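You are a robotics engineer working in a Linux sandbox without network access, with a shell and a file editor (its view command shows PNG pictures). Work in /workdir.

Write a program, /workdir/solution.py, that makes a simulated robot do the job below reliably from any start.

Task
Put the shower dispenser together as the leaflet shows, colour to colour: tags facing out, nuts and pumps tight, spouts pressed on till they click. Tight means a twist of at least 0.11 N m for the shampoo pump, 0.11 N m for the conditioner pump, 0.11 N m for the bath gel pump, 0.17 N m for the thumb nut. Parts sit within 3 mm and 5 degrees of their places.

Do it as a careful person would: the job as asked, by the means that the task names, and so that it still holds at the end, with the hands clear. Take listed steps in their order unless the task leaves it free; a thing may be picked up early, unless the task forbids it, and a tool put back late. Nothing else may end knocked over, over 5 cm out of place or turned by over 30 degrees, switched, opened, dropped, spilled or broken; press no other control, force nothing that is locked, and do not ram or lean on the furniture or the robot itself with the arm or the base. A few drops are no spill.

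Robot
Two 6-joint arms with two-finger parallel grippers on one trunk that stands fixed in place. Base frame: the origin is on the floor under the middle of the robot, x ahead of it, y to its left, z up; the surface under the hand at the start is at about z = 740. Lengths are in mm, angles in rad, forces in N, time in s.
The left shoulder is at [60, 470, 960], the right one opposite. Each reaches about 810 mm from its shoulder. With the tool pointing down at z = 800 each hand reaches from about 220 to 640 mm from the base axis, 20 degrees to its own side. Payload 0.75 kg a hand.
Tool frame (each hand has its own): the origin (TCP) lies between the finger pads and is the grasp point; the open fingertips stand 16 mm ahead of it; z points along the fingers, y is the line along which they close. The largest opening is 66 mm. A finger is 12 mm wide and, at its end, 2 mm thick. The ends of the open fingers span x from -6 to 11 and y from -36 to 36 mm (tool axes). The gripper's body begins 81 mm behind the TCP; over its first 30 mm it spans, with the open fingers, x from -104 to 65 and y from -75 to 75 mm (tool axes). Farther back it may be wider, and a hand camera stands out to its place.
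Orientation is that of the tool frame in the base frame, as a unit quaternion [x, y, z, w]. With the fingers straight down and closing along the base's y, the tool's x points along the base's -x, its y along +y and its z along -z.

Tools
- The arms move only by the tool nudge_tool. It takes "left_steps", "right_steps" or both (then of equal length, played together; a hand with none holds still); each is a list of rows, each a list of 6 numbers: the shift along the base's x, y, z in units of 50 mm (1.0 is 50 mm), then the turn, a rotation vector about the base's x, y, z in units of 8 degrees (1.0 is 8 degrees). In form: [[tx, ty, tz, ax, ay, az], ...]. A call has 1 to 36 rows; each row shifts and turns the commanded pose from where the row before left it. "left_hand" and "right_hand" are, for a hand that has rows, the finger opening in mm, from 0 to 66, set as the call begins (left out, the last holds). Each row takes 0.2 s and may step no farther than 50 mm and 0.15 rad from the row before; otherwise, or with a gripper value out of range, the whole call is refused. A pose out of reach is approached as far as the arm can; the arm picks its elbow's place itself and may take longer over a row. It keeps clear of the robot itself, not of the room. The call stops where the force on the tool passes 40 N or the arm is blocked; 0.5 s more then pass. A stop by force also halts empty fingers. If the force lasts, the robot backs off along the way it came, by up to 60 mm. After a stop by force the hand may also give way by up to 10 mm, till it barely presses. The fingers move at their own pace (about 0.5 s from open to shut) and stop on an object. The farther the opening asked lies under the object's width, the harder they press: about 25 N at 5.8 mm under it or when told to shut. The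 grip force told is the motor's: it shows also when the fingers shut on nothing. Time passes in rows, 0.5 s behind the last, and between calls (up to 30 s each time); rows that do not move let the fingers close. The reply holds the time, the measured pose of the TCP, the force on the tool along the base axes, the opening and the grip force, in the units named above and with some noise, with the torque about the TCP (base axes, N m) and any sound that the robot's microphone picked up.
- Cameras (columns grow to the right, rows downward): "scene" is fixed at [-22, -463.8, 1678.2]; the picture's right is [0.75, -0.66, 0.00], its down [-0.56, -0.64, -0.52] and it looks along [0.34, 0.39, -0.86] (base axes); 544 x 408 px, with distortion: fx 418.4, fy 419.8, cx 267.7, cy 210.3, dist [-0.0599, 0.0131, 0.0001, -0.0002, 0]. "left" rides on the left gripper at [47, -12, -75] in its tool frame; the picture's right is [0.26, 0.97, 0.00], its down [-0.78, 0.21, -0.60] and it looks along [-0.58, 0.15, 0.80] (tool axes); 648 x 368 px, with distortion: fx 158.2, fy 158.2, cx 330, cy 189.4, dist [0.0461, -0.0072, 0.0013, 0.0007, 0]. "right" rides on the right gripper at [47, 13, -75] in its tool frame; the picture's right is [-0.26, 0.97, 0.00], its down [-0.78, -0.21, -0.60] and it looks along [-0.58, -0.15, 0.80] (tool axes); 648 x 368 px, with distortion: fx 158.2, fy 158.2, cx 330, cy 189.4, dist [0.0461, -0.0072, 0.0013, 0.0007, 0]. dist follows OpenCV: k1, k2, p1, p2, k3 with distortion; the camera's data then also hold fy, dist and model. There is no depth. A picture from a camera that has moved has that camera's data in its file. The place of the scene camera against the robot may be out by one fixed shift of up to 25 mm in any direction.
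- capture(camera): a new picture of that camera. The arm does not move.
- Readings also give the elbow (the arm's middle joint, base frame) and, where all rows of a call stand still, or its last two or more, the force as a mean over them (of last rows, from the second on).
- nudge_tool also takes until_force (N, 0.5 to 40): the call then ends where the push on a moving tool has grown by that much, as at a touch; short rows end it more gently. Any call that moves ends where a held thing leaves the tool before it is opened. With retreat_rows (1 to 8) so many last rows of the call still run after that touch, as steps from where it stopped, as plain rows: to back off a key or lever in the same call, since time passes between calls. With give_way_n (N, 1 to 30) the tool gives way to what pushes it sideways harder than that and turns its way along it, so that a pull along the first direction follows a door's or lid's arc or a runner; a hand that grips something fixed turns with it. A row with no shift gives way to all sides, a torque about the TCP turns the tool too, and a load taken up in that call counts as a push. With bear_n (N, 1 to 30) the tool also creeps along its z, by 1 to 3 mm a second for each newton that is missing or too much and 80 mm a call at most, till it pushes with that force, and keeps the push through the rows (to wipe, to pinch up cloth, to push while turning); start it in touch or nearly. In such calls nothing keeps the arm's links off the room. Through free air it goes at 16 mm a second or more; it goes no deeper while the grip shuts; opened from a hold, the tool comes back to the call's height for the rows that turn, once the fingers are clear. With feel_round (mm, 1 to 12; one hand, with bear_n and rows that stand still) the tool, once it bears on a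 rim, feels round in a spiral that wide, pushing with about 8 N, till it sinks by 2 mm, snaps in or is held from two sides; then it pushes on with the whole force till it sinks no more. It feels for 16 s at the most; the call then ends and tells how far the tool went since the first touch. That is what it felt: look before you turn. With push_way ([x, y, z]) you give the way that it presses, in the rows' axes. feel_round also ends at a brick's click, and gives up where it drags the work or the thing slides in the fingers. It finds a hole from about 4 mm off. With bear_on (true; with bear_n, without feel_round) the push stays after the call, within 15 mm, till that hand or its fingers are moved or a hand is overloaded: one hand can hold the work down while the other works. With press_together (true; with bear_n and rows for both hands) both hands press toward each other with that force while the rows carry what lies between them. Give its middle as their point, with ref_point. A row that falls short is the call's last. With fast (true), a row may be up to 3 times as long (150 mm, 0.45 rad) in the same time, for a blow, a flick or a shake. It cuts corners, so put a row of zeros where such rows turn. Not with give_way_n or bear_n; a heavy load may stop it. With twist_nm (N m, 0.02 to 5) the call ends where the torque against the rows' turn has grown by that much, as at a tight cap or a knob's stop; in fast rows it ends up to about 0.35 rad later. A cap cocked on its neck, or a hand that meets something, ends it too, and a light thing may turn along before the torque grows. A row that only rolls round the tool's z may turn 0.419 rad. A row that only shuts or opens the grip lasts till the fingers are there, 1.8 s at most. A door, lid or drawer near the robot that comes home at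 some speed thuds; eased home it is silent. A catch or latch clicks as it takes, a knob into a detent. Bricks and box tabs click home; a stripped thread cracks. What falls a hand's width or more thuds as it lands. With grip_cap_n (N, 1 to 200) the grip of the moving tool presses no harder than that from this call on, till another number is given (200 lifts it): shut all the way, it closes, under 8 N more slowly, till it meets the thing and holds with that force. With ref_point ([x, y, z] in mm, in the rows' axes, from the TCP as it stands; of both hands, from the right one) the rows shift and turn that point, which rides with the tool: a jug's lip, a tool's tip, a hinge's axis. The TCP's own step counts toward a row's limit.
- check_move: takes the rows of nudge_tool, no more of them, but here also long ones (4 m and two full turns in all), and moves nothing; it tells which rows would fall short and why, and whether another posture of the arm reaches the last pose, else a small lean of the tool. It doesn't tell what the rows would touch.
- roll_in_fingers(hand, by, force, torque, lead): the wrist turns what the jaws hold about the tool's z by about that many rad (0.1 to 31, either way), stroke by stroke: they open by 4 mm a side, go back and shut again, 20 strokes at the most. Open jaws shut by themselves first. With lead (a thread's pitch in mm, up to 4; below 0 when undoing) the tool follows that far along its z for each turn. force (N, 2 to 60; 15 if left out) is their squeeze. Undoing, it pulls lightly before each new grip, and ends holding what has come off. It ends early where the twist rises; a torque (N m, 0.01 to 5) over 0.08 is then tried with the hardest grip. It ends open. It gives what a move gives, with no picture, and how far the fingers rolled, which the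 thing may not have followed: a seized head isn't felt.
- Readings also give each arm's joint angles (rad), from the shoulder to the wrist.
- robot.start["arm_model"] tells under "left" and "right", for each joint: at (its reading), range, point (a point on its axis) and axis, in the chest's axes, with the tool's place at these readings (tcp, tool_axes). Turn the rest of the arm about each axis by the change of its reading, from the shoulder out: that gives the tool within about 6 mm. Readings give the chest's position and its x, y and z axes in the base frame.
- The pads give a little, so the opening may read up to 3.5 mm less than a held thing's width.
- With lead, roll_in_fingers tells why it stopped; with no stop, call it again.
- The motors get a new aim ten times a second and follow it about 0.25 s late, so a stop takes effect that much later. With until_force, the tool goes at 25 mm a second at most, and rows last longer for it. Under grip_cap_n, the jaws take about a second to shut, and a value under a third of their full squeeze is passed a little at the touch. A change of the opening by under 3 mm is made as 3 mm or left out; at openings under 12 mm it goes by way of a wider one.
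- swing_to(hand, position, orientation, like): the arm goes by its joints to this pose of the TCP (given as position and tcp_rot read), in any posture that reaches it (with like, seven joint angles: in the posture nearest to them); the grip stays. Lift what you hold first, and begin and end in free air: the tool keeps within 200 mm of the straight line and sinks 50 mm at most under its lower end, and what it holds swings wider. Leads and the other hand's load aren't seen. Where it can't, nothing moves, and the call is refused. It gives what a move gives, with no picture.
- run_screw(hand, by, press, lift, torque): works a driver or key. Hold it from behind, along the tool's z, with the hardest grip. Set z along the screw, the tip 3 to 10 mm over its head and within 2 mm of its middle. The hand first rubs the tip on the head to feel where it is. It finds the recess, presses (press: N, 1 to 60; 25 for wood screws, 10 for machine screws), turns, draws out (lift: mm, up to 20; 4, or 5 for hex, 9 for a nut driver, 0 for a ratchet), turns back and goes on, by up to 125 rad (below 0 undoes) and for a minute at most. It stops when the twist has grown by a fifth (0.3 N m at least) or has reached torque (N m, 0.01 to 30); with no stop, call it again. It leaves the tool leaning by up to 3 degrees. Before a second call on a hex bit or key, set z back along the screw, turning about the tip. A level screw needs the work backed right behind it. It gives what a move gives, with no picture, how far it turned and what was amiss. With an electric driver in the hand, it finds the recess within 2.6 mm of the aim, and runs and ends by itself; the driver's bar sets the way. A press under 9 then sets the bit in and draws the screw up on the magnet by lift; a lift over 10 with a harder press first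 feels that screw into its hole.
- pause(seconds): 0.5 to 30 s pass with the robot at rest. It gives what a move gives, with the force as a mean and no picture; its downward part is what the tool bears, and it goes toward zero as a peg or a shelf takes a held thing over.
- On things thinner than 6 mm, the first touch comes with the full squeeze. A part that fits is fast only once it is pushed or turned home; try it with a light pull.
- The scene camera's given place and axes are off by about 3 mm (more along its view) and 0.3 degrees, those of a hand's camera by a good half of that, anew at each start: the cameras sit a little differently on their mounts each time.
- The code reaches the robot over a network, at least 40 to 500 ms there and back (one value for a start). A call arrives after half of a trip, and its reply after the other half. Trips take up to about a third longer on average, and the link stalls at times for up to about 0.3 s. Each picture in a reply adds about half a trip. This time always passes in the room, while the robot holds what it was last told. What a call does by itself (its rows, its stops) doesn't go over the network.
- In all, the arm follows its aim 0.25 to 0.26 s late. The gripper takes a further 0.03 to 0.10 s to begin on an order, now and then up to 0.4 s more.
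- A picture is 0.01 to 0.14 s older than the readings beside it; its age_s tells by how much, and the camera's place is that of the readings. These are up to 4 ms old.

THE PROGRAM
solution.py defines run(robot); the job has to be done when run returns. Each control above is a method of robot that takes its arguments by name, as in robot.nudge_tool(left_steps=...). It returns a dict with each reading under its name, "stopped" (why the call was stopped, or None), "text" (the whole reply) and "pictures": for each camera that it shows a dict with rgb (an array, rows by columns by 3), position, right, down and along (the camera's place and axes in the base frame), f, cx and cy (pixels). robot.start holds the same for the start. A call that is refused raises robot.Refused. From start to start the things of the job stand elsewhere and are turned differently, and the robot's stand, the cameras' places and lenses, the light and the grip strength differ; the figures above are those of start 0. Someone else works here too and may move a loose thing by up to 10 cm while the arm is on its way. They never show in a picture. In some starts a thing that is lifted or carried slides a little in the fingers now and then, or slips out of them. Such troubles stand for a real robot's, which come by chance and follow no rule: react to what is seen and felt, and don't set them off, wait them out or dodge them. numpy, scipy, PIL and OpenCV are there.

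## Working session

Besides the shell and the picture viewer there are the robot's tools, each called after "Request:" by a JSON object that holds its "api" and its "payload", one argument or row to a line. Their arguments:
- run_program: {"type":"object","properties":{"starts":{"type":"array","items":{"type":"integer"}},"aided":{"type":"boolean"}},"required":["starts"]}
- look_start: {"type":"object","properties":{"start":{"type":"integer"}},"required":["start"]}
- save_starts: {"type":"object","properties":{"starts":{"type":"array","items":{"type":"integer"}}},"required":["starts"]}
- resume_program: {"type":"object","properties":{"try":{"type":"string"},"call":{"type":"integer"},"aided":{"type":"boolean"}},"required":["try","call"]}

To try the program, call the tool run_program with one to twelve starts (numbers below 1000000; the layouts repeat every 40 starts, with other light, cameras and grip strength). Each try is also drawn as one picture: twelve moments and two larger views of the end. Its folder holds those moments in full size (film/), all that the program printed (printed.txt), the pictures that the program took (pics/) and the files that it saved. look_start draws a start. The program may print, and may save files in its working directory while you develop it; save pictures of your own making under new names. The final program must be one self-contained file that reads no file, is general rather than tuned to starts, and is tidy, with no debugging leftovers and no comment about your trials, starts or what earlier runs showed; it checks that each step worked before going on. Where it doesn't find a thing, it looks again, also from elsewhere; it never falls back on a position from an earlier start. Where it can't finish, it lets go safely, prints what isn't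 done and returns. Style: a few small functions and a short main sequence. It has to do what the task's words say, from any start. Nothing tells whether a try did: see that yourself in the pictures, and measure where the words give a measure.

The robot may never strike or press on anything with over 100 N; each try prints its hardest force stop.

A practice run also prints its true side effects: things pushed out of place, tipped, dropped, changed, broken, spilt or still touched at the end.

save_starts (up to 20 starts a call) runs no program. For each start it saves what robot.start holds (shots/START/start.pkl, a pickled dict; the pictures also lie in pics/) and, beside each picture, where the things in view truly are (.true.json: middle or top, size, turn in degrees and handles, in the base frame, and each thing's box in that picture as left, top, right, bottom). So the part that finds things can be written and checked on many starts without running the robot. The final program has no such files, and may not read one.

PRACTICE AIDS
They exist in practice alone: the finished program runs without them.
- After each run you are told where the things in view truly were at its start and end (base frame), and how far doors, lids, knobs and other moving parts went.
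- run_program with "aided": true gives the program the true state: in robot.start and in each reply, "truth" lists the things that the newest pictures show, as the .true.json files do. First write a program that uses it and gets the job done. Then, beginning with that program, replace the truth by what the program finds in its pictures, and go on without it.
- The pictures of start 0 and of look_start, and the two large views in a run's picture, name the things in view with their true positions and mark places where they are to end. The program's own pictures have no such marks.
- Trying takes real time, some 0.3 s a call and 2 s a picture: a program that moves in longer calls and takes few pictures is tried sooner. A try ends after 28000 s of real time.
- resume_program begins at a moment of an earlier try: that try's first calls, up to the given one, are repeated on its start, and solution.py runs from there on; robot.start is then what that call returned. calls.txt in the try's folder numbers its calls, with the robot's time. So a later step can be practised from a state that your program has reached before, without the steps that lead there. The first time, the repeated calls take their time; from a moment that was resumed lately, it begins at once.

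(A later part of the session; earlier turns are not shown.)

```bash
cd /workdir/src; cat g_job.py
```

```text
from f_bench import *  # DEV
from notes import compare, checkpoint  # DEV

# ---------------------------------------------------------------- close looks


def around(pose, reach):
    x, y = pose[:2, 3]
    return x - reach, x + reach, y - reach, y + reach


def locate(bench, picture, thing):
    """Bring the pose of a loose thing up to date from a close picture; it becomes None if the thing is gone."""
    view, old = bench.view(picture, thing), thing.pose
    fit = fit_on_table([view], thing, old, 5)
    for gain, rest in [(0, shift(*-old[:2, 3], -TABLE) @ old)] + [(0.2, rest) for rest in thing.rests]:
        if fit.share < 0.75:
            found = Finder([picture], [inv(view[1])], around(old, 24)).scan(thing, rest, 3)
            fits = [fit_on_table([view], thing, grounded(thing, pose, bench.known()), 5) for _, pose in found]
            fit = max((other for other in fits if other.worth() > fit.worth() + gain), key=Fit.worth, default=fit)
    note('locate', thing.name, fit.share, fit.count, gap(old, fit.pose) / UNITS, compare(bench, thing, fit.pose))  # DEV
    unmoved = thing.model.material[0] in BAY and norm(gap(old, fit.pose) * [1, 1, 1, 40, 40, 40]) < 3.5
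    if fit.share > (0.25 if unmoved else 0.5):
        thing.last_seen, thing.pose = old, thing.turned_like(fit.pose, old)
    else:
        thing.lose()
        find_things(bench, [picture], [thing], around(old, 130))


def look_round(bench, thing, spot):
    """Look from low down and from up to three sides for a thing that is still missing."""
    arm = min(bench.arms, key=lambda arm: norm(spot[:3, 3] - SHOULDER[arm.side]))
    way, pictures = bearing(arm, spot[:, 3]), []
    for aside in (0, 0.8, -0.8):
        if thing.pose is None:
            eye = np.r_[spot[:2, 3], TABLE] + apply(turn(2, way + aside), (-60, 0, 175))
            pictures += look_from(bench, stances(arm, eye, way + aside) + stances(arm, eye + 70 * UP, way + aside))
            find_things(bench, pictures, [thing] * (len(pictures) > 1), around(spot, 170))


def search(bench, thing):
    """Look for a thing round where it was last seen, then all over the table, then from lower down, then under the pumps."""
    if thing.last_seen is not None:
        look_round(bench, thing, thing.last_seen)
        if thing.pose is None:
            take_stock(bench)
    for x, y in product((300, 550), (-400, -150, 150, 400)):
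        look_round(bench, thing, on_table(x, y, 0))
    for pump, spot in [(part, part.pose) for part in bench.loose_parts() if isinstance(part, Pump)]:
        if thing.pose is None and isinstance(thing, Nut):
            with suppress(OutOfReach):
                move_aside(bench, pump)
                look_round(bench, thing, spot)
    if thing.pose is None:
        raise Trouble(f"the {thing.name} is not to be seen")


def ink(picture, pose, low, high):
    """How dark the darkest line is between two heights on the front of a tag at a pose in the camera's frame."""
    face = np.stack(np.meshgrid(np.arange(-14, 15), -2, np.arange(low - 7, high + 8), indexing="ij"), -1)[:, 0]
    rows = sample(picture.rgb, picture.pixels(apply(pose, face))).mean(0) + 7
    light, colour = np.log(rows.sum(1)), np.ptp(rows, axis=1) / rows.max(1)
    bare = light * (colour > 0.65 * np.median(colour))
    return max(min(bare[k - 7:k].max(), bare[k:k + 8].max()) - light[k] for k in range(7, len(light) - 7))


def read_tag(bench, tag):
    """Find out which face of a tag bears the print, looking first at the likelier one, and flip its pose to suit."""
    front = np.array([-1, 0, 0]) if tag.last_seen is None else -tag.pose[:3, 1]
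    tag.pose = max((tag.pose @ spin for spin in spins(2)), key=lambda pose: -pose[:3, 1] @ (front + 2 * UP))
    for side in (-1, 1):
        for picture in look_at(bench, apply(tag.pose, tag.model.centre), side * tag.pose[:3, 1]):
            locate(bench, picture, tag)
            if tag.pose is None:
                return
            frame, lying = inv(bench.calibration.camera(picture)), abs(tag.pose[2, 1]) > 0.7
            facing = [tag.pose @ flip for flip in tag.flips if inv(frame @ tag.pose @ flip)[1, 3] < 0]
            pose = max(facing, key=lambda pose: pose[2, 2] * (not lying) + ink(picture, frame @ pose, 25, 29) - ink(picture, frame @ pose, 5, 9))
            note('ink', side, ink(picture, frame @ pose, 14, 22))  # DEV
            printed = ink(picture, frame @ pose, 14, 22) > 0.045
            if printed or lying:
                tag.pose = pose if printed else pose @ turn(2, np.pi)
                return


def study_grip(bench, arm, turned=0.07):
    """Measure how the held thing sits in the fingers, in which a spout may have turned by that angle; gives the picture."""
    picture, thing, hand = arm.look(), arm.held, inv(bench.calibration.mount(arm))
    old = arm.in_hand  # DEV
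    if isinstance(thing, (Nut, Spout)):
        spread = [2, 0.4, 0.7, 0.03, 0] if isinstance(thing, Nut) else [2, 0.4, 2, 0.15, turned]
        arm.in_hand = fit_by_contrast(picture, hand, thing.model, arm.in_hand, spread)
    else:
        arm.in_hand = fit_by_edges((picture, hand, bench.view(picture)[2]), thing, arm.in_hand)
    note('in hand', thing.name, six_of(inv(PADS) @ arm.in_hand @ inv(old) @ PADS) / UNITS)  # DEV
    picture.screens.append((thing.model, hand @ arm.in_hand))
    return picture


def seat_shown(bench, picture, part):
    """How surely a picture shows a part where it has been put: 0, 1 or 2. A tag seen edge on tells nothing."""
    watch_holder(bench, picture)
    view, spread = bench.view(picture, part), np.array([1.5, 1.5, 1, 0.02, 0.02, 0.04]) * (1 + part.thread / 6)
    if isinstance(part, Tag) and abs(unit(inv(view[1] @ part.pose)[:3, 3])[1]) < 0.3:
        return 0
    fit = max((Fit([view], part.model, shift(z=z) @ part.pose, spread) for z in {0, part.thread}), key=Fit.worth)
    miss = six_of(inv(part.pose) @ part.turned_like(fit.pose, part.pose))
    note('seat', part.name, fit.share, fit.count, miss / UNITS, compare(bench, part, part.pose))  # DEV
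    near = norm(miss[:3]) < 4.5 + 1.3 * part.thread and norm(miss[3:]) < (6 + part.thread) * DEG
    return near * sum(fit.share > part.faint + more for more in (0, 0.15))


def check_seat(bench, part):
    """Make sure by one clear picture or two faint ones that a part sits where it has been put."""
    point, back, sure = apply(part.pose, part.model.points[0]), bench.holder.pose[:3, 1], 0
    close = (picture for normal in (-back, UP, back) for picture in look_at(bench, point, normal))
    for picture in chain([arm.look() for arm in bench.arms if not arm.parked], close):
        sure += seat_shown(bench, picture, part)
        if sure > 1:
            return
    part.lose()
    raise Trouble(f"the {part.name} does not sit right")


def spout_angle(bench, spout):
    """By what angle a seated spout is turned from the front, as far as that can be seen."""
    for picture in look_at(bench, apply(spout.pose, spout.model.centre), UP):
        check_holder(bench, picture)
        goal = bench.calibration.holder() @ spout.place
        return gap(goal, fit_by_contrast(picture, bench.view(picture)[1], spout.model, goal, [1.5, 1.5, 0.7, 0, 0.15]))[5]
    return 0.0


# ---------------------------------------------------------------- handling


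def above(hold):
    return hold.arm.joints(shift(*hold.way) @ hold.pose @ hold.grip)


def choose(bench, thing, plan):
    """The first of the ways to move a thing, as plan(room, holds) gives them, for which the arm finds its routes."""
    room = bench.room(thing)
    holds = [Hold(0, arm, inv(arm.in_hand), arm.opening + 1.5) for arm in bench.arms if arm.held is thing]
    options = list(plan(room, holds or list(takes(room, fresh_holds(bench.arms, thing), thing, thing.pose))))
    for tries, put in product((0, 400), options):
        arm, start = put.arm, put.arm.q if holds else above(put.then)
        if route(room, arm, start, above(put), put.width, thing, inv(put.grip), tries):
            if holds or route(bench.room(), arm, arm.q, start, min(66, put.width + WIDE), tries=tries):
                note('chose', thing.name, arm.side, put.cost, put.width, put.pose[:3, 3], leaning(put.pose @ put.grip) / 1.2 / DEG, tries)  # DEV
                return put
    raise OutOfReach(f"no hand can move the {thing.name}")


def approach(bench, thing, plan):
    """Bring a hand over a thing till a close picture shows it there; gives how to take it and where to put it."""
    for _ in range(5):
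        if thing.pose is None:
            search(bench, thing)
        if isinstance(thing, Tag):
            read_tag(bench, thing)
        elif take_cost(bench.arms, bench.room(thing).poses, thing) > AWKWARD:
            for picture in look_at(bench, apply(thing.pose, thing.model.centre), UP):
                locate(bench, picture, thing)
        if thing.pose is None:
            continue
        lay_bare(bench, thing)
        put = choose(bench, thing, plan)
        thing.tried += (put,)
        travel(bench, put.arm, above(put.then), min(66, put.width + WIDE))
        locate(bench, put.arm.look(), thing)
        for hold in takes(bench.room(thing), [put.then], thing, thing.pose) if thing.pose is not None else ():
            if norm(gap(hold.pose @ hold.grip, put.then.pose @ put.grip) * [1, 1, 1, 50, 50, 50]) < 12:
                return hold, put
    raise Trouble(f"the {thing.name} does not stay where it is seen")


def grasp(hold):
    arm, tool = hold.arm, hold.pose @ hold.grip
    arm.go(shift(*hold.way * 0.7) @ tool)
    arm.go(shift(*unit(hold.way) * 3) @ tool, 15)
    arm.settle(tool, 1.0)
    arm.jaws(0)
    note('grasp', hold.width, arm.opening, arm.grip, six_of(inv(tool) @ arm.tool()) / UNITS)  # DEV
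    if not max(0.8, hold.width - 4.5) < arm.opening < hold.width + 3:
        raise Trouble("the fingers did not shut as they should")


def pick_up(bench, thing, hold):
    arm = hold.arm
    grasp(hold)
    x, _, z = (inv(arm.tool()) @ hold.pose @ hold.grip)[:3, 3]
    arm.hold(thing, shift(x, 0, z) @ inv(hold.grip))
    thing.pose = None
    arm.go(shift(*hold.way) @ hold.pose @ hold.grip, 12)
    study_grip(bench, arm, 0.15)


def height_over(arm, tool):
    return (arm.tool() @ PADS - tool @ PADS)[2, 3]


def sink(arm, tool, floor):
    """Lower the held part step by step, till it is down to a height over a pose or sinks no more; gives its height."""
    before, height = np.inf, height_over(arm, tool)
    while floor < height < before - 1:
        arm.go(shift(z=height - 3) @ tool, 3, 2)
        before, height = height, height_over(arm, tool)
    note('sink', gap(tool, arm.tool()) / UNITS)  # DEV
    return height


def gauge(arm, tool, ledge):
    """Touch the stud with the nut off its middle; gives the tool pose that this shows to be right.

    A nut that touches much too soon has slid away from the camera, which a picture hardly shows.
    """
    beside = shift(*6 * tool[:2, 1]) @ tool
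    arm.go(shift(z=ledge + 9) @ beside, 15)
    arm.settle(shift(z=ledge + 8) @ beside)
    arm.go(shift(z=ledge + 2) @ beside, 3, 0)
    early = sink(arm, beside, ledge - 9) - ledge
    if abs(early) > 8:
        raise Trouble(f"the {arm.held.name} does not meet its stud")
    arm.go(shift(z=ledge + early + 7) @ beside, 5)
    sight = unit((tool @ arm.in_hand - tool @ arm.mount)[:3, 3])
    return shift(*sight[:2] * max(0, early - 1.5) / min(sight[2], -0.7), early) @ tool


def pass_ledge(arm, tool, ledge):
    """Lower the held part into an opening, feeling round for it if the part catches."""
    part, floor = arm.held, max(0, ledge - 30)
    arm.go(shift(z=ledge + 6) @ tool, 15)
    arm.settle(shift(z=ledge + 5.5) @ tool, 0.7)
    arm.go(shift(z=ledge - 2) @ tool, 3, 0)
    height, drift = sink(arm, tool, floor - 5), np.zeros(2)
    for size, rock in ((0.7, 0), (1, 0.7), (1.3, 2.5), (0.7, 1.5), (1.7, 0), (0, 0)):
        if not -4 < height < ledge + 15:
            break
        if height < floor + part.proud and (floor or norm(gap(tool, arm.tool())[:2]) < 7):
            return
        if size:
            drift = np.clip(drift + gap(tool, arm.tool())[:2] / 2, -3.5, 3.5)
            arm.rake(shift(*-drift, height - 0.5) @ tool, size * part.feel, rock / part.model.corners[:, 0].max())
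            dropped = height_over(arm, tool) < height - 1.5
            note('raked', size, gap(tool, arm.tool()) / UNITS)  # DEV
            height = sink(arm, shift(*gap(tool, arm.tool())[:2] if dropped else -drift) @ tool, floor - 5)
    if not (isinstance(part, Pump) and -4 < height < ledge + 7 < 20):
        raise Trouble(f"the {part.name} does not go in")


def press_home(bench, arm, goal):
    """Turn a spout to the front and press till it clicks; from then on it must not be twisted, or its pump comes loose."""
    for _ in range(3):
        pose = arm.tool() @ arm.in_hand
        angle = gap(pose, goal)[5]
        note('yaw', angle / DEG, compare(bench, arm.held, pose))  # DEV
        if abs(angle) < 1.2 * DEG:
            break
        arm.go(pose @ turn(2, angle) @ inv(arm.in_hand), 5, 1.5)
        study_grip(bench, arm, 0.02)
    tool = shift(z=-2) @ arm.tool()
    for push in (9, 13, 17, 22, 28):
        if "snap" not in arm.sounds:
            arm.follow(arm.path([tool] * 2), -push * UP)
            note('press', push, gap(tool, arm.tool()) / UNITS, arm.reply[arm.side + '_wrist_force'], arm.sounds)  # DEV
    arm.follow([arm.q], -3 * UP)
    if "snap" not in arm.sounds:
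        raise Trouble(f"the {arm.held.name} does not click")


def release(arm):
    thing, rise = arm.held, way_up(arm.held, arm.tool() @ arm.in_hand, inv(arm.in_hand))
    thing.pose = arm.tool() @ arm.in_hand
    arm.hold(None)
    arm.jaws(min(66, arm.opening + 1.5 + NARROW))
    arm.go(shift(*rise) @ arm.tool(), 15)


def put_in(bench, arm, goal):
    """Put the held part on the holder and let go of it once it is down."""
    part, seat = arm.held, inv(bench.calibration.holder()) @ goal
    travel(bench, arm, arm.joints(shift(*way_up(part, goal, inv(arm.in_hand), part.ledges)) @ goal @ inv(arm.in_hand)))
    check_holder(bench, study_grip(bench, arm))
    note('hover', compare(bench, part, arm.tool() @ arm.in_hand))  # DEV
    goal, arm.sounds = bench.calibration.holder() @ seat, ""
    arm.tries += 1
    for ledge in part.ledges:
        tool = goal @ inv(arm.in_hand)
        pass_ledge(arm, gauge(arm, tool, ledge) if isinstance(part, Nut) else tool, ledge)
        study_grip(bench, arm, 0.035)
        note('passed', tilt_of(arm.tool() @ arm.in_hand) / DEG, compare(bench, part, arm.tool() @ arm.in_hand))  # DEV
        if tilt_of(arm.tool() @ arm.in_hand) > 16 * DEG:
            raise Trouble(f"the {part.name} has tipped over in the fingers")
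    if isinstance(part, Spout):
        press_home(bench, arm, goal)
    part.seat, part.turned = seat, 0.0
    release(arm)
    note('placed', compare(bench, part, bench.calibration.holder() @ seat))  # DEV


def put_down(bench, arm, spot):
    """Set the held thing down on the table."""
    tool = shift(z=-SET_DOWN) @ spot @ inv(arm.in_hand)
    travel(bench, arm, arm.joints(shift(*way_up(arm.held, spot, inv(arm.in_hand))) @ tool))
    arm.go(shift(z=7) @ tool, 15)
    arm.go(shift(z=-2) @ tool, 3, 2)
    note('set down', gap(tool, arm.tool()) / UNITS)  # DEV
    release(arm)


def point_spout(bench, spout):
    """Turn a spout that has ended askew to the front. Against its pump's thread only the play of the refill may be used."""
    angle = spout_angle(bench, spout)
    note('spout angle', angle / DEG, compare(bench, spout, spout.pose))  # DEV
    holds = takes(bench.room(spout), usual_holds(bench.arms, spout), spout, spout.pose) if abs(angle) > 4.2 * DEG else ()
    for hold in islice(holds, 1):
        arm = hold.arm
        travel(bench, arm, above(hold), hold.width + WIDE)
        grasp(hold)
        arm.hold(spout, inv(arm.tool()) @ spout.pose)
        arm.go(spout.pose @ turn(2, np.clip(-0.65 * angle, -7 * DEG, 3.5 * DEG)) @ inv(arm.in_hand), 5, 1)
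        release(arm)
        note('spout angle', spout_angle(bench, spout) / DEG, compare(bench, spout, spout.pose))  # DEV


def stroke(arm, axis, grip, first, last, part, slowly):
    """Grip a part anew and turn it, fast while it is far from the thread's end; tells whether the twist stopped it."""
    arm.swing(axis, grip, arm.angle_round(axis, grip, first, last), first, 0.4)
    arm.settle(axis @ turn(2, first) @ grip, 1.8)
    arm.jaws(0)
    if abs(arm.opening + 1 - part.hold[1]) > 3.5:
        part.missed += 1
        if part.missed % 2 == 0:
            part.lose()
        raise Moved(f"the {part.name} is not between the fingers")
    span, step = (0.9, 0.04) if slowly else (first - last, 0.4) if part.turned + first - last < part.whole_turn() - 1.2 else (5, 0.14)
    try:
        arm.swing(shift(z=-1.5) @ axis, grip, first, max(last, first - span), step, twist_nm=part.twists[slowly])
    except Stopped:
        if "torque" not in arm.reply["stopped"]:
            raise
    turned, tight = first - arm.angle_round(axis, grip, first, last), bool(arm.reply["stopped"])
    note('stroke', turned, tight, arm.opening, gap(axis @ turn(2, first - turned) @ grip, arm.tool())[:5] / UNITS[:5], arm.reply[arm.side + '_moment'], arm.sounds)  # DEV
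    part.turned += max(turned, 0.1)
    arm.jaws(part.hold[1] + NARROW)
    return tight


def screw_tight(bench, part):
    """Run a part down its thread till the twist grows, then tighten it slowly."""
    worth, *choice = best_stroke(bench.room(part), bench.arms, part, bench.calibration.holder() @ part.place)
    if not worth:
        raise OutOfReach(f"no hand can turn the {part.name}")
    arm, grip, first, last = choice
    note('screw', arm.side, leaning(grip) / 1.2 / DEG, first - last)  # DEV
    travel(bench, arm, arm.joints(shift(z=40) @ bench.calibration.holder() @ part.place @ turn(2, first) @ grip), part.hold[1] + NARROW)
    check_holder(bench, arm.look())
    arm.go(shift(z=part.thread) @ bench.calibration.holder() @ part.place @ turn(2, first) @ grip, 12)
    strokes = stops = 0
    while stops < 2 or stops < 5 and part.turned < part.whole_turn() - 2:
        part.seat = shift(z=0.6 * part.thread * max(0, 1 - part.turned / part.whole_turn())) @ part.place
        tight = stroke(arm, bench.calibration.holder() @ part.seat, grip, first, last, part, stops > 0)
        strokes, stops = strokes + 1, (stops + 1) * tight
        if part.turned > 1.3 * part.whole_turn() + 8:
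            part.turned = 0.0
            raise Trouble(f"the {part.name} does not get tight")
        if strokes % 3 == 0:
            check_holder(bench, arm.look(), 1.5)
    note('screwed', part.turned / 2 / np.pi, compare(bench, part, bench.calibration.holder() @ part.place))  # DEV
    part.seat = part.place
    arm.go(shift(z=45) @ arm.tool(), 15)


def fetch(bench, part, plan):
    """Get a part into a hand; gives where to put it."""
    if any(arm.held is part for arm in bench.arms):
        return choose(bench, part, plan)
    hold, put = approach(bench, part, plan)
    pick_up(bench, part, hold)
    return put


def bring(bench, part):
    """Take a part to its place on the holder: by way of the table if it is far, or would not go in as it is held."""
    def goal():
        return bench.calibration.holder() @ part.place @ shift(z=part.thread)

    if any(arm.held is part and arm.tries > (not isinstance(part, Nut)) for arm in bench.arms):
        with suppress(OutOfReach):
            move_aside(bench, part)
    for _ in range(4):
        put = fetch(bench, part, lambda room, holds: transfers(room, bench.arms, holds, part, goal()))
        if norm(gap(put.pose, goal())[:3]) < 1:
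            return put_in(bench, put.arm, put.pose)
        put_down(bench, put.arm, put.pose)
    raise Trouble(f"the {part.name} cannot be brought to its place")


# ---------------------------------------------------------------- making room


def move_aside(bench, part, way=()):
    """Put a part where it is easy to take and not in the holder's way."""
    def plan(room, holds):
        later = Room(room.poses + [(Dispenser, pose) for pose in (bench.holder.pose, *way[::-3])], room.edge)
        return set_downs(later, holds, part, usual_holds(bench.arms, part), (380, 0.8 * SHOULDER[holds[0].arm.side][1])) if holds else []

    put = fetch(bench, part, plan)
    put_down(bench, put.arm, put.pose)


def drag(bench, thing, hold, way):
    """Slide the holder or the pump stand over the table, pulling as hard as it takes."""
    arm, pull = hold.arm, np.zeros(3)
    note('drag', thing.name, arm.side, hold.grip[:3, 3], gap(way[0], way[-1]) / UNITS)  # DEV
    travel(bench, arm, above(hold), min(66, hold.width + WIDE))
    if thing is bench.holder:
        check_holder(bench, arm.look())
    grasp(hold)
    for pose in way[1:] + way[-1:] * 4:
        if norm(gap(arm.tool(), way[-1] @ hold.grip)[:2]) > 4:
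            arm.follow(arm.path(line(arm.tool(), pose @ hold.grip, 6)), pull)
            pull += 0.12 * gap(arm.tool(), pose @ hold.grip)[:3] * [1, 1, 0]
            pull *= min(1, 14 / norm(pull))
            note('pull', pull, gap(arm.tool(), pose @ hold.grip) / UNITS)  # DEV
    arm.relax()
    arm.hold(thing, inv(hold.grip))
    release(arm)
    if thing is bench.holder:
        bench.calibration.loosen_holder(0, thing.pose)
        find_holder_again(bench)


def pull_holder(bench, hold, way):
    for part in in_the_way(bench.loose_parts(), way):
        move_aside(bench, part, way)
    drag(bench, bench.holder, hold, way)


def blockers(bench, part):
    """The things that have to make way before a part can be taken."""
    others = sorted(bench.known(part), key=lambda thing: (isinstance(thing, (Holder, PumpStand)), norm(gap(thing.pose, part.pose)[:2])))[::-1]
    if take_cost(bench.arms, bench.room(part).poses, part) < AWKWARD:
        return []
    movable = [thing for thing in others if isinstance(thing, PumpStand) or thing in bench.loose_parts() or (thing,) == bench.built()]
    stay, found = [(thing, thing.pose) for thing in others if thing not in movable], []
    limit = max(AWKWARD, take_cost(bench.arms, stay, part) + 6)
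    for thing in movable:
        if norm(gap(thing.pose, part.pose)[:2]) > 300 or take_cost(bench.arms, [*stay, (thing, thing.pose)], part) < limit:
            stay.append((thing, thing.pose))
        else:
            found.append(thing)
    return found[::-1]


def clear_away(bench, thing, part):
    """Move a thing that keeps the hands from a part."""
    if thing is bench.stand:
        thing.first_pose = thing.pose if thing.first_pose is None else thing.first_pose
        for _, hold, way in stand_shifts(bench.room(), bench.arms, thing, part)[:1]:
            drag(bench, thing, hold, way)
    elif thing is bench.holder:
        fixed = [(other, other.pose) for other in bench.known() if isinstance(other, Fixture)]
        options = islice(pulls(bench.room(), bench.arms, thing, bench.loose_parts()), 40)
        options = [(cost + take_cost(bench.arms, [*fixed, (thing, way[-1])], part), hold, way) for cost, hold, way in options if not in_the_way([part], way)]
        for _, hold, way in sorted(options, key=itemgetter(0))[:1]:
            pull_holder(bench, hold, way)
    else:
        move_aside(bench, thing)


def lay_bare(bench, part):
    """Move away whatever keeps the hands from a part, as far as that can be done."""
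    bench.waiting.append(part)
    for thing in blockers(bench, part):
        note('blocked', part.name, 'by', thing.name)  # DEV
        if thing not in bench.waiting:
            with suppress(OutOfReach):
                clear_away(bench, thing, part)
    bench.waiting.pop()


def draw_near(bench, parts):
    """Draw the holder to where the places of some parts are within easy reach."""
    for _ in range(4):
        best = next(pulls(bench.room(), bench.arms, bench.holder, parts), [np.inf])
        note('remoteness', remoteness(bench.holder.pose, parts), best[0])  # DEV
        if best[0] > remoteness(bench.holder.pose, parts):
            return
        pull_holder(bench, *best[1:])


def make_room(bench):
    """Draw the holder within easy reach, and fetch the parts that lie on it or that it would hide once it is full."""
    if bench.built() != (bench.holder,): return  # DEV
    draw_near(bench, bench.loose_parts())
    for part in bench.loose_parts():
        later = [(thing, thing.pose) for thing in bench.known() if isinstance(thing, Fixture) and not isinstance(thing, PumpStand)]
        hidden = isinstance(part, (Nut, Pump, Spout)) and take_cost(bench.arms, [*later, (Dispenser, bench.holder.pose)], part) > AWKWARD
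        if hidden or in_the_way([part], [bench.holder.pose]):
            note('early', part.name, hidden)  # DEV
            with suppress(OutOfReach):
                move_aside(bench, part)


def put_stand_back(bench):
    stand, first = bench.stand, bench.stand.first_pose
    if first is not None and norm(gap(stand.pose, first)[:2]) > 38:
        near = [pose for pose in line(stand.pose, first, 8) if norm(gap(pose, first)[:2]) < 36]
        for hold, way in slides(bench.room(), bench.arms, stand, near[::-1]):
            return drag(bench, stand, hold, way)
        raise OutOfReach("no hand can put the pump stand back")


# ---------------------------------------------------------------- the job


def back_off(bench):
    """After a trouble: note what has left the fingers, and take the working hand out, upward or along the fingers."""
    for arm in bench.arms:
        if not arm.parked:
            if arm.held is not None and ("left the tool" in str(arm.reply["stopped"]) or arm.opening < max(0.8, arm.held_width - 8)):
                arm.held.last_seen = arm.tool() @ arm.in_hand
                arm.hold(None)
            if arm.held is None:
                arm.jaws(min(66, arm.opening + NARROW))
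            room, tool = bench.room(), arm.tool()
            rise = (45 if arm.held is None else max(arm.held.ledges) + 25) - max(0, tool[2, 3] - TABLE - 150)
            paths = [arm.path([shift(*way * k) @ tool for k in np.arange(0, max(1, rise), 8)]) for way in (UP, 0.2 * UP - tool[:3, 2])]
            free = [min(room.clearance(arm, q, arm.opening) for q in path[len(path) // 2:]) for path in paths]
            arm.follow(paths[int(free[0] < min(2, free[1]))])


def recover(bench, part=None):
    """After a trouble, get back to where work on a part can begin anew."""
    bench.waiting.clear()
    back_off(bench)
    if isinstance(bench.trouble, Moved):
        find_holder_again(bench)
    for arm in bench.arms:
        if arm.held not in (None, part):
            move_aside(bench, arm.held)
    if isinstance(bench.trouble, OutOfReach) and part in bench.known():
        with suppress(OutOfReach):
            draw_near(bench, [part])
    if isinstance(bench.trouble, OutOfReach) and part in bench.loose_parts():
        for other in [other for other in bench.loose_parts() if other is not part and abs(other.pose[1, 3]) < 180][:2]:
            with suppress(OutOfReach):
                move_aside(bench, other)
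        part.lose()
    bench.trouble = None


def persist(bench, work, *what, attempts=8):
    """Do a piece of work, and after a trouble try it again from where things stand."""
    for _ in range(attempts):
        try:
            if bench.trouble:
                recover(bench, *what)
            return work(bench, *what)
        except Trouble as trouble:
            note('TROUBLE', trouble)  # DEV
            bench.trouble = trouble
            checkpoint(bench, None)  # DEV
    raise bench.trouble


def install(bench, part):
    if part.seat is None:
        bring(bench, part)
    if isinstance(part, Spout):
        point_spout(bench, part)
    elif not isinstance(part, Nut):
        check_seat(bench, part)
    if part.thread:
        screw_tight(bench, part)
    part.done = True


def next_part(bench, step):
    """Of a step's parts that are left, one that lies free and belongs farthest from the hand on its side."""
    def urgency(part):
        if part.pose is None:
            return 0
        shoulder = SHOULDER["left" if part.pose[1, 3] > 0 else "right"]
        return norm((bench.holder.pose @ part.place)[:3, 3] - shoulder) - 200 * covered(bench.room(part).poses, part)
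    return max((part for part in step if not part.done), key=urgency, default=None)


def assemble(bench):
    checkpoint(bench, bench.holder)  # DEV
    with suppress(Trouble):
        for part in chain(*bench.steps):
            if part.pose is None:
                persist(bench, search, part, attempts=2)
    with suppress(Trouble):
        persist(bench, make_room)
    for step in bench.steps:
        while part := next_part(bench, step):
            checkpoint(bench, part)  # DEV
            persist(bench, install, part)


def run(robot):
    bench = Bench(robot)
    try:
        persist(bench, get_bearings, attempts=3)
        assemble(bench)
    except Trouble as trouble:
        print(f"Stopped: {trouble}. Not done:", ", ".join(part.name for part in chain(*bench.steps) if not part.done))
    for tidy_up in (put_stand_back, park):
        try:
            persist(bench, tidy_up)
        except Trouble as trouble:
            print(f"Not tidied up: {trouble}.")
```

```bash
cd /workdir/src; cat a_kin.py b_models.py
```

```text
import numpy as np
import cv2
from collections import namedtuple
from contextlib import suppress
from functools import lru_cache
from heapq import heapify, heappop, heappush
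from itertools import chain, islice, product
from operator import itemgetter
from numpy.linalg import inv, norm
from scipy.ndimage import gaussian_filter, map_coordinates
from scipy.spatial import ConvexHull, cKDTree
from scipy.spatial.transform import Rotation
from notes import note  # DEV

# ---------------------------------------------------------------- poses

TABLE = 740.0
DEG = np.pi / 180
UP = np.array([0.0, 0.0, 1.0])
UNITS = np.array([1, 1, 1, DEG, DEG, DEG])  # DEV


def unit(v):
    return v / (norm(v, axis=-1, keepdims=True) + 1e-12)


def shift(x=0.0, y=0.0, z=0.0):
    m = np.eye(4)
    m[:3, 3] = x, y, z
    return m


def turn(axis, angle):
    """A turn about the x (0), y (1) or z (2) axis."""
    i, j = (axis + 1) % 3, (axis + 2) % 3
    m = np.eye(4)
    m[i, i] = m[j, j] = np.cos(angle)
    m[j, i] = np.sin(angle)
    m[i, j] = -m[j, i]
    return m


def pose_of(six):
    """The pose given by a shift and a rotation vector."""
    m = shift(*six[:3])
    m[:3, :3] = cv2.Rodrigues(np.array(six[3:], float))[0]
    return m


def six_of(pose):
    return np.r_[pose[:3, 3], Rotation.from_matrix(pose[:3, :3]).as_rotvec()]


def gap(a, b):
    """Shift and rotation vector, in base axes, that lead from pose a to pose b."""
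    return np.r_[b[:3, 3] - a[:3, 3], Rotation.from_matrix(b[:3, :3] @ a[:3, :3].T).as_rotvec()]


def moved(pose, six):
    m = pose_of(six)
    m[:3, :3] = m[:3, :3] @ pose[:3, :3]
    m[:3, 3] += pose[:3, 3]
    return m


def line(start, goal, step):
    way = gap(start, goal)
    n = int(max(norm(way[:3]), norm(way[3:]) * 300) / step) + 1
    return [moved(start, way * k / n) for k in range(1, n + 1)]


def apply(pose, points):
    return np.asarray(points, float) @ pose[:3, :3].T + pose[:3, 3]


def on_table(x, y, yaw, z=0.0):
    return shift(x, y, TABLE + z) @ turn(2, yaw)


def yaw_of(pose):
    return np.arctan2(pose[1, 0], pose[0, 0])


def tilt_of(pose):
    return np.arccos(np.clip(pose[2, 2], -1, 1))


def tool_down(yaw=0.0, lean=0.0, way=None):
    """Fingers down, the camera looking toward `yaw`, the fingers leaning out toward `way`."""
    way = yaw if way is None else way
    return turn(2, way) @ turn(1, -lean) @ turn(2, yaw - way) @ turn(1, np.pi)


# ---------------------------------------------------------------- arm kinematics

SHOULDER = {"left": np.array([60.0, 470.0, 960.0]), "right": np.array([60.0, -470.0, 960.0])}
UPPER, CRANK, FOREARM, HAND = np.hypot(59.55, 300), np.arctan2(59.55, 300), 300.0, 199.8
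JOINT_LOW = np.array([-3.054, -1.815, CRANK + 0.17, -3.054, 0.17, -3.054])
JOINT_HIGH = np.array([3.054, 1.2217, 2.75, 3.054, 2.199, 3.054])
JOINT_AXIS = (2, 1, 1, 2, 1, 2)
LINK = (np.eye(4), np.eye(4), shift(59.55, 0, 300), shift(z=FOREARM), np.eye(4), np.eye(4))


def frames(side, q):
    """The frame behind each of the six joints, then that of the tool."""
    out = [shift(*SHOULDER[side])]
    for link, axis, angle in zip(LINK, JOINT_AXIS, q):
        out.append(out[-1] @ link @ turn(axis, angle))
    return np.array(out[1:] + [out[-1] @ shift(z=HAND)])


def forward(side, q):
    return frames(side, q)[-1]


def inverse(side, tool):
    """Joint angles, elbow up, for a tool pose; None where it is too far."""
    wrist = tool[:3, 3] - tool[:3, 2] * HAND - SHOULDER[side]
    cos = (wrist @ wrist - UPPER ** 2 - FOREARM ** 2) / (2 * UPPER * FOREARM)
    if abs(cos) > 1:
        return None
    bend = np.arccos(cos)
    swing = np.arctan2(wrist[1], wrist[0])
    rise = np.arctan2(norm(wrist[:2]), wrist[2]) - np.arctan2(FOREARM * np.sin(bend), UPPER + FOREARM * cos)
    w = (turn(2, swing) @ turn(1, rise + bend)).T @ tool
    return np.array([swing, rise - CRANK, bend + CRANK, np.arctan2(w[1, 2], w[0, 2]),
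                     np.arccos(np.clip(w[2, 2], -1, 1)), np.arctan2(w[2, 1], -w[2, 0])])


def jacobian(side, q):
    f = frames(side, q)
    axes = f[range(6), :3, JOINT_AXIS]
    return np.r_[np.cross(axes, f[6, :3, 3] - f[:6, :3, 3]).T, axes.T]


def weight_torque(q):
    """About what the arm's own weight puts on each joint (N m)."""
    sin, cos = np.sin([q[1] + q[2], q[3], q[4]]), np.cos([q[1] + q[2], q[3], q[4]])
    elbow = 3.75 * sin[0] + 0.9 * (sin[0] * cos[2] + cos[0] * cos[1] * sin[2])
    return np.array([0, elbow + 6.12 * np.sin(q[1] + CRANK), elbow, -0.9 * sin[0] * sin[1] * sin[2],
                     0.9 * (cos[0] * sin[2] + sin[0] * cos[1] * cos[2]), 0])
from a_kin import *  # DEV

# ---------------------------------------------------------------- shapes of the parts


class Model:
    """A thing made of convex pieces, each given as (material, corner points)."""

    def __init__(self, pieces, step=2.0):
        self.pieces, self.corners = pieces, np.vstack([corners for _, corners in pieces])
        self.material = np.array([material for material, _ in pieces] + ["none"])
        planes, samples = [], []
        for k, (_, corners) in enumerate(pieces):
            hull = ConvexHull(corners)
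            faces = hull.equations
            planes.append(np.unique(faces.round(4) + 0.0, axis=0))
            for (f, j), g in np.ndenumerate(hull.neighbors):
                if g > f and faces[f, :3] @ faces[g, :3] < 0.9995:
                    a, b = corners[np.delete(hull.simplices[f], j)]
                    n = max(1, round(norm(b - a) / step))
                    samples += [(k, *(a + (b - a) * (i + 0.5) / n), *unit(b - a), *faces[f], *faces[g]) for i in range(n)]
        self.first = np.cumsum([0] + [len(p) for p in planes[:-1]])
        self.planes = np.vstack(planes)
        piece, self.points, self.tangent, self.face1, self.face2 = np.split(np.array(samples), [1, 4, 7, 11], 1)
        self.piece = piece[:, 0].astype(int)
        self.centre = (self.points.min(0) + self.points.max(0)) / 2
        self.radius = norm(self.points - self.centre, axis=1).max() + step

    def cast(self, eye, rays):
        """How far each ray goes before it meets the thing, and the piece that it meets (-1: none)."""
        slope = (rays @ self.planes[:, :3].T).astype(np.float32)
        slope[slope == 0] = 1e-9
        t = -(self.planes @ np.r_[eye, 1]).astype(np.float32) / slope
        enter = np.maximum.reduceat(np.where(slope < 0, t, 0), self.first, 1)
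        leave = np.minimum.reduceat(np.where(slope > 0, t, np.inf), self.first, 1)
        enter[enter > leave] = np.inf
        depth = enter.min(1)
        return depth, np.where(np.isfinite(depth), enter.argmin(1), -1)

    def outline(self, eye, clear=0.012):
        """The samples where, seen from `eye`, a material ends; their outward directions; the material."""
        e = np.r_[eye, 1]
        i = np.flatnonzero((self.face1 @ e) * (self.face2 @ e) < 0)
        reach, rays = norm(self.points[i] - eye, axis=1), unit(self.points[i] - eye)
        out = unit(np.cross(self.tangent[i], rays))
        out *= np.sign(np.sum(out * (self.face1[i, :3] + self.face2[i, :3]), 1))[:, None]
        (d0, inner), (d1, outer), (_, beyond) = (self.cast(eye, rays + out * s) for s in (-3e-4, 3e-4, clear))
        own, of = self.material[self.piece[i]], self.material
        ok = ((of[inner] == own) & ((inner == self.piece[i]) | (d0 > reach - 1)) & (of[outer] != own)
              & (of[beyond] == of[outer]) & (d1 > reach - 1.5) & (own != "unseen"))
        return i[ok], out[ok], own[ok]


def box(x0, x1, y0, y1, z0, z1):
    return np.array(list(product((x0, x1), (y0, y1), (z0, z1))), float)


def lathe(profile, x=0.0, y=0.0, sides=24):
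    a = np.arange(sides) * 2 * np.pi / sides
    return np.vstack([np.c_[x + r * np.cos(a), y + r * np.sin(a), np.full(sides, z)] for r, z in profile])


def round_square(half, radius, z):
    return [((half - radius + radius * np.cos(a)) * sx, (half - radius + radius * np.sin(a)) * sy, z)
            for sx, sy, a in product((1, -1), (1, -1), np.linspace(0, np.pi / 2, 4))]


PITCH, POST, ROW, CLIP = 75.0, 128.0, 5.0, -46.3
BAY = {"green": -PITCH, "pink": 0.0, "yellow": PITCH}


def holder_shape():
    pieces = [("steel", box(-144.6, 144.6, -55, 54.6, 7.6, 7.9)), ("steel", box(-144.6, 144.6, 51.3, 54.6, 7.9, 84.8))]
    for x, s in product(BAY.values(), (-1, 1)):
        pieces += [("black", box(x - 26.7, x + 26.7, ROW + s * 23.8, ROW + s * 26.7, 7.9, 27.7)),
                   ("black", box(x + s * 23.8, x + s * 26.7, ROW - 26.7, ROW + 26.7, 7.9, 27.7)),
                   ("black", box(x + s * 25.6, x + s * 28.9, CLIP - 5.9, CLIP + 5.9, 7.9, 22))]
        pieces += [("black", box(x + s * 20.1, x + s * 28.9, CLIP + t * 3, CLIP + t * 5.9, 7.9, 22)) for t in (-1, 1)]
    for x in (-POST, POST):
        pieces += [("bright", lathe([(6.6, 8), (6.6, 121.7)], x, ROW, 16)), ("unseen", lathe([(3, 121.7), (3, 138)], x, ROW, 8))]
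    return pieces


def refill_shape(colour):
    body = round_square(21.6, 9.6, 0.5) + round_square(22.8, 9.6, 3) + round_square(22.8, 9.6, 104) + round_square(15.6, 12.6, 111.2)
    return [(colour, np.array(body)), (colour, lathe([(11.8, 111.2), (11.8, 137.2)]))]


def tag_shape(colour):
    return [(colour, np.r_[box(-25, 25, -2, 2, 1.8, 31.7), box(-23.2, 23.2, -2, 2, 0, 33.5)])]


def plate_shape():
    return ([("slate", box(-142, 142, -21.9, 21.9, 0, 6))]
            + [("bright", lathe([(13.9, 6), (13.9, 6.1)], x)) for x in BAY.values()]
            + [("black", lathe([(3.9, 6), (3.9, 6.1)], x, sides=12)) for x in (-POST, POST)])


def nut_shape():
    return [("steel", lathe([(11.9, 10.2), (11.9, 11.5)])), ("black", lathe([(3.4, 11.6), (3.4, 11.7)], sides=12))]


def pump_shape(colour):
    """The origin is the middle of the collar's lower rim."""
    white = ([(6.7, 17.6), (6.7, 26)], [(3, 26), (3, 35.2)], [(5.2, 0), (5.2, -17.5), (2, -25.8)], [(2, -25.8), (2, -108)])
    return [(colour, lathe([(16.1, 0), (16.1, 16), (14.8, 17.6)]))] + [("white", lathe(p, sides=12)) for p in white]


def spout_shape(colour):
    root, bend, mouth = (apply(shift(0, -y, z) @ turn(0, tilt * DEG), lathe([(r, 0)], sides=8))
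                         for r, y, z, tilt in ((3.3, 10, 15.8, 90), (2.8, 32.8, 15.8, 90), (2.5, 36.4, 12.2, 135)))
    return [(colour, lathe([(11.4, 0.3), (11.9, 19), (11.4, 20)])), (colour, np.r_[root, bend]), (colour, np.r_[bend, mouth])]


@lru_cache(None)
def fingers(opening):
    pieces = []
    for s in (-1, 1):
        wedge = np.r_[box(-2.2, 8.4, 0.3, 2.1, 15.2, 15.2), box(20.2, 20.2, 7.3, 29.2, -45, -45), box(-29.7, -29.7, 8.5, 26.9, -57.4, -57.4)]
        knuckle = lathe([(10, 7.3), (10, 26.9)], 16.4, -50, 12)[:, [0, 2, 1]]
        for corners in (wedge, knuckle, box(-18.9, 18.3, 7.3, 26.9, -81, -56)):
            pieces.append(("black", (corners + [0, opening / 2, 0]) * [1, s, 1]))
    return Model(pieces, 1.0)


def spins(count):
    return [turn(2, 2 * np.pi * k / count) for k in range(count)]


PADS = shift(1.5, 0, 9)


def swung(in_hand, angle):
    return PADS @ turn(1, angle) @ inv(PADS) @ in_hand


def grips(point, width, yaws, leans, cost=0.0):
    """Ways to hold a part at a point: (cost, pose of the tool in the part's frame, width held)."""
    return [(cost, shift(*point) @ tool_down(yaw * DEG, lean * DEG) @ inv(PADS), width) for yaw, lean in product(yaws, range(-leans, leans + 1, 8))]


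class Thing:
    """Something on the table.

    solids: upright blocks (x0, x1, y0, y1, z0, z1, r), grown sideways by r, that the hands keep off.
    grips, alike: how it can be held, and which turns leave it the same.
    askew: by how many degrees a hand may lean sideways while it lies low, since the shutting fingers will tilt it.
    rests: how it can lie on the table, the usual way first; rock: how far it may be tilted from that.
    place: where it belongs, in the holder's frame; thread, pitch: how far and how fast it screws down to there.
    ledges: the heights above its seat at which it can catch on its way in; feel: how far round to feel for the opening.
    firm: a grip on less than this width will only do for moving it about the table; shallow: how far a grip may be raised.
    shy: what it costs to put it in with the camera below the hand, from where the holder is not seen.
    swing: by about what angle it may swing between the pads; proud: how far above its seat it counts as in.
    faint: the least share of its outline that shows when it sits right; tried: the holds chosen for it so far.
    """

    solids, grips, alike, rests, rock, step = (), (), spins(1), spins(1), 0.01, 1.2
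    askew, firm, shy, ledges, feel, swing, proud, thread, pitch = (), 0, 2.5, (), 3.0, 0.12, 7.0, 0.0, 0.0
    faint, tried, shallow = 0.4, (), 6

    def __init__(self, name, place=None, *colour):
        self.name, self.place, self.model = name, place, Model(self.shape(*colour), self.step)
        self.pose, self.last_seen, self.seat, self.not_at = None, None, None, []
        self.turned, self.missed, self.done = 0.0, 0, False

    def lose(self):
        """Note that the thing is not where it was thought to be."""
        self.last_seen, self.pose, self.seat = self.pose, None, None
        self.not_at.append(self.last_seen)

    def whole_turn(self):
        return 2 * np.pi * self.thread / self.pitch

    def turned_like(self, pose, other):
        """Of the poses that look the same as this one, that which is nearest to the other."""
        angle, step = yaw_of(inv(pose) @ other), 2 * np.pi / len(self.alike)
        return pose @ turn(2, angle if step < 1 else step * round(angle / step))

    def top(self, pose):
        return (self.model.corners @ pose[2, :3]).max() + pose[2, 3]

    def bottom(self, pose):
        return (self.model.corners @ pose[2, :3]).min(initial=0) + pose[2, 3]


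class Holder(Thing):
    shape, step = staticmethod(holder_shape), 2.5
    solids = ([(-145, 145, -55, 55, 0, 8, 0), (-145, 145, 51, 55, 0, 86, 0)]
              + [(x, x, ROW, ROW, 0, z, r) for x in (-POST, POST) for z, r in ((122, 6.5), (138, 3))]
              + [(x + d - 4.5, x + d + 4.5, CLIP - 6, CLIP + 6, 0, 22, 0) for x in BAY.values() for d in (-24.5, 24.5)])
    grips = (sum((grips((x, ROW, 18), 4, (90, 270), 48) for x in (-100, -25, 25, 100)), [])
             + sum((grips((x, -20, 18), 4, (0, 180), 48) for x in BAY.values()), [])
             + sum((grips((x, ROW, z), 13, range(0, 360, 20), 56, z / 20) for x in (-POST, POST) for z in (35, 65)), [])
             + sum((grips((x, 53, 60), 4, (0, 180), 48, 4) for x in (-120, 0, 120)), []))


class Dispenser:
    """The room that the holder takes up once the parts are on it."""

    solids = [*Holder.solids, (-142, 142, -19, 29, 0, 139, 0), (-POST + 36, POST - 36, -12, 22, 0, 178, 0)]


class Tag(Thing):
    shape = staticmethod(tag_shape)
    solids, ledges, feel, rock, shallow = [(-25, 25, -2.5, 2.5, 0, 34, 0)], [14.0], 2.2, 0.03, 9
    rests = [shift(z=5), shift()] + [shift(z=2) @ turn(0, side * DEG) for side in (-90, 90)]
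    grips = (grips((0, 0, 26), 5, (0, 180), 64) + grips((0, 0, 27), 50, (90, 270), 96, 1)
             + [(cost, shift(x, 0, 16.75) @ turn(0, side * DEG) @ grip, width)
                for (cost, grip, width), x, side in product(grips((), 34, (0, 180), 48, 6), (0, -16, 16), (90, -90))])
    flips = [np.eye(4)] + [shift(z=16.75) @ turn(axis, np.pi) @ shift(z=-16.75) for axis in range(3)]

    def turned_like(self, pose, other):
        return min((pose @ flip for flip in self.flips), key=lambda pose: norm(gap(pose, other)[3:]))


class Refill(Thing):
    shape = staticmethod(refill_shape)
    solids, alike, ledges = [(-14, 14, -14, 14, 0, 110, 9), (0, 0, 0, 0, 0, 138, 12.5)], spins(4), [20.0]
    firm, askew, rests = 46, (-24, -12, 12, 24), [shift(), shift(z=22.8) @ turn(1, 90 * DEG)]
    grips = (grips((0, 0, 95), 46, range(0, 360, 90), 88) + grips((0, 0, 127), 24, range(0, 360, 15), 56, 4)
             + sum((grips((0, 0, z), 46, range(0, 360, 90), 144, 3 + abs(z - 60) / 20) for z in (35, 60, 85)), []))


class Plate(Thing):
    shape = staticmethod(plate_shape)
    solids, alike, ledges, rests, faint = [(-142, 142, -22, 22, 0, 6, 0)], spins(2), [24.0], [shift(z=12), shift()], 0.25
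    grips = grips((0, 0, 3), 44, (0, 180), 48) + sum((grips((x, 0, 4.5), 50, (90, 270), 32, 4) for x in (-PITCH / 2, PITCH / 2)), [])


class Nut(Thing):
    shape = staticmethod(nut_shape)
    solids, alike, ledges = [(0, 0, 0, 0, 0, 12, 12.5)], spins(18), [5.0]
    thread, pitch, twists, hold = 6.0, 1.0, (0.13, 0.23), (12, 24)
    grips = grips((0, 0, 8.5), 24, range(0, 360, 20), 48)
    askew, proud = (-12, 12), 1.3


class Pump(Thing):
    shape = staticmethod(pump_shape)
    solids = [(0, 0, 0, 0, z0, z1, r) for z0, z1, r in ((0, 17, 16.5), (-22, 26, 7), (-110, 36, 3))]
    alike, ledges, rests, rock = spins(24), [116.0, 9.0], [shift(z=16) @ turn(1, 85 * DEG)], 0.08
    thread, pitch, twists, hold = 6.0, 3.0, (0.11, 0.17), (11, 33)
    firm, shy, feel, swing = 33, 25.0, 5.0, 0.2
    grips = (sum((grips((0, 0, 8.5), 33, {roll, -roll, 180 + roll, 180 - roll}, 136, roll / 14) for roll in (0, 10, 20, 28)), [])
             + sum((grips((0, 0, z), 4, (-30, -15, 0, 15, 30, 150, 165, 180, 195, 210), 136, 5 - z / 40) for z in (-35, -55, -75, -95)), []))


class Spout(Thing):
    shape = staticmethod(spout_shape)
    solids, ledges = [(0, 0, 0, 0, 0, 20, 12.5), (-3.5, 3.5, -38, 0, 10, 19, 0)], [9.0]
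    rests = [shift()] + [shift(z=11.7) @ turn(1, way * DEG) @ turn(2, way * DEG / 6) for way in (90, -90)]
    grips = grips((0, 0, 11), 24, (90, 270), 88) + grips((0, 0, 11), 24, (50, 70, 110, 130, 230, 250, 290, 310), 56, 0.7)
    askew, proud, shy = (-22, -11, 11, 22), 3.5, 8.0


class Fixture(Thing):
    """Something that is only in the way."""

    material, step, alike = "white", 4.0, spins(2)

    def shape(self):
        return [(self.material, lathe([(r, block[4]), (r, block[5])]) if r else box(*block)) for *block, r in self.solids]


class PumpStand(Fixture):
    solids = [(-85, 85, -35, 35, 0, 4, 0), (-85, 85, -20, 20, 116, 120, 0), (-85, -81, -20, 20, 4, 116, 0), (81, 85, -20, 20, 4, 116, 0)]
    grips = (sum((grips((x, 0, 117), 40, (0, 180), 48, abs(x) / 50) for x in (-60, 0, 60)), [])
             + sum((grips((x, y, 35), 4, (90, 270), 56, 3) for x in (-83, 83) for y in (-8, 8)), []))
    first_pose = None


class TagStand(Fixture):
    material, solids = "steel", [(-110, 110, -20, 20, 0, 5, 0), (-110, 110, -8, 8, 5, 14, 0)]


class PlateRest(Fixture):
    solids = [(x, x + 10, y0, y1, 0, z, 0) for x in (-45, 35) for y0, y1, z in ((-30, 30, 12), (-30, -24, 20), (24, 30, 20))]


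class Roll(Fixture):
    solids, alike = [(0, 0, 0, 0, 0, 230, 56)], spins(24)


class Leaflet(Fixture):
    material, alike = "steel", spins(1)
    solids = [(-211, 211, z * 0.49 - 2, 195, 0, z + 20, 0) for z in range(0, 261, 19)]

    def shape(self):
        return [(self.material, apply(turn(0, -26 * DEG), box(-210, 210, 0, 2, 0, 297)))]


HOLDER = Model(holder_shape(), 2.5)  # DEV
```

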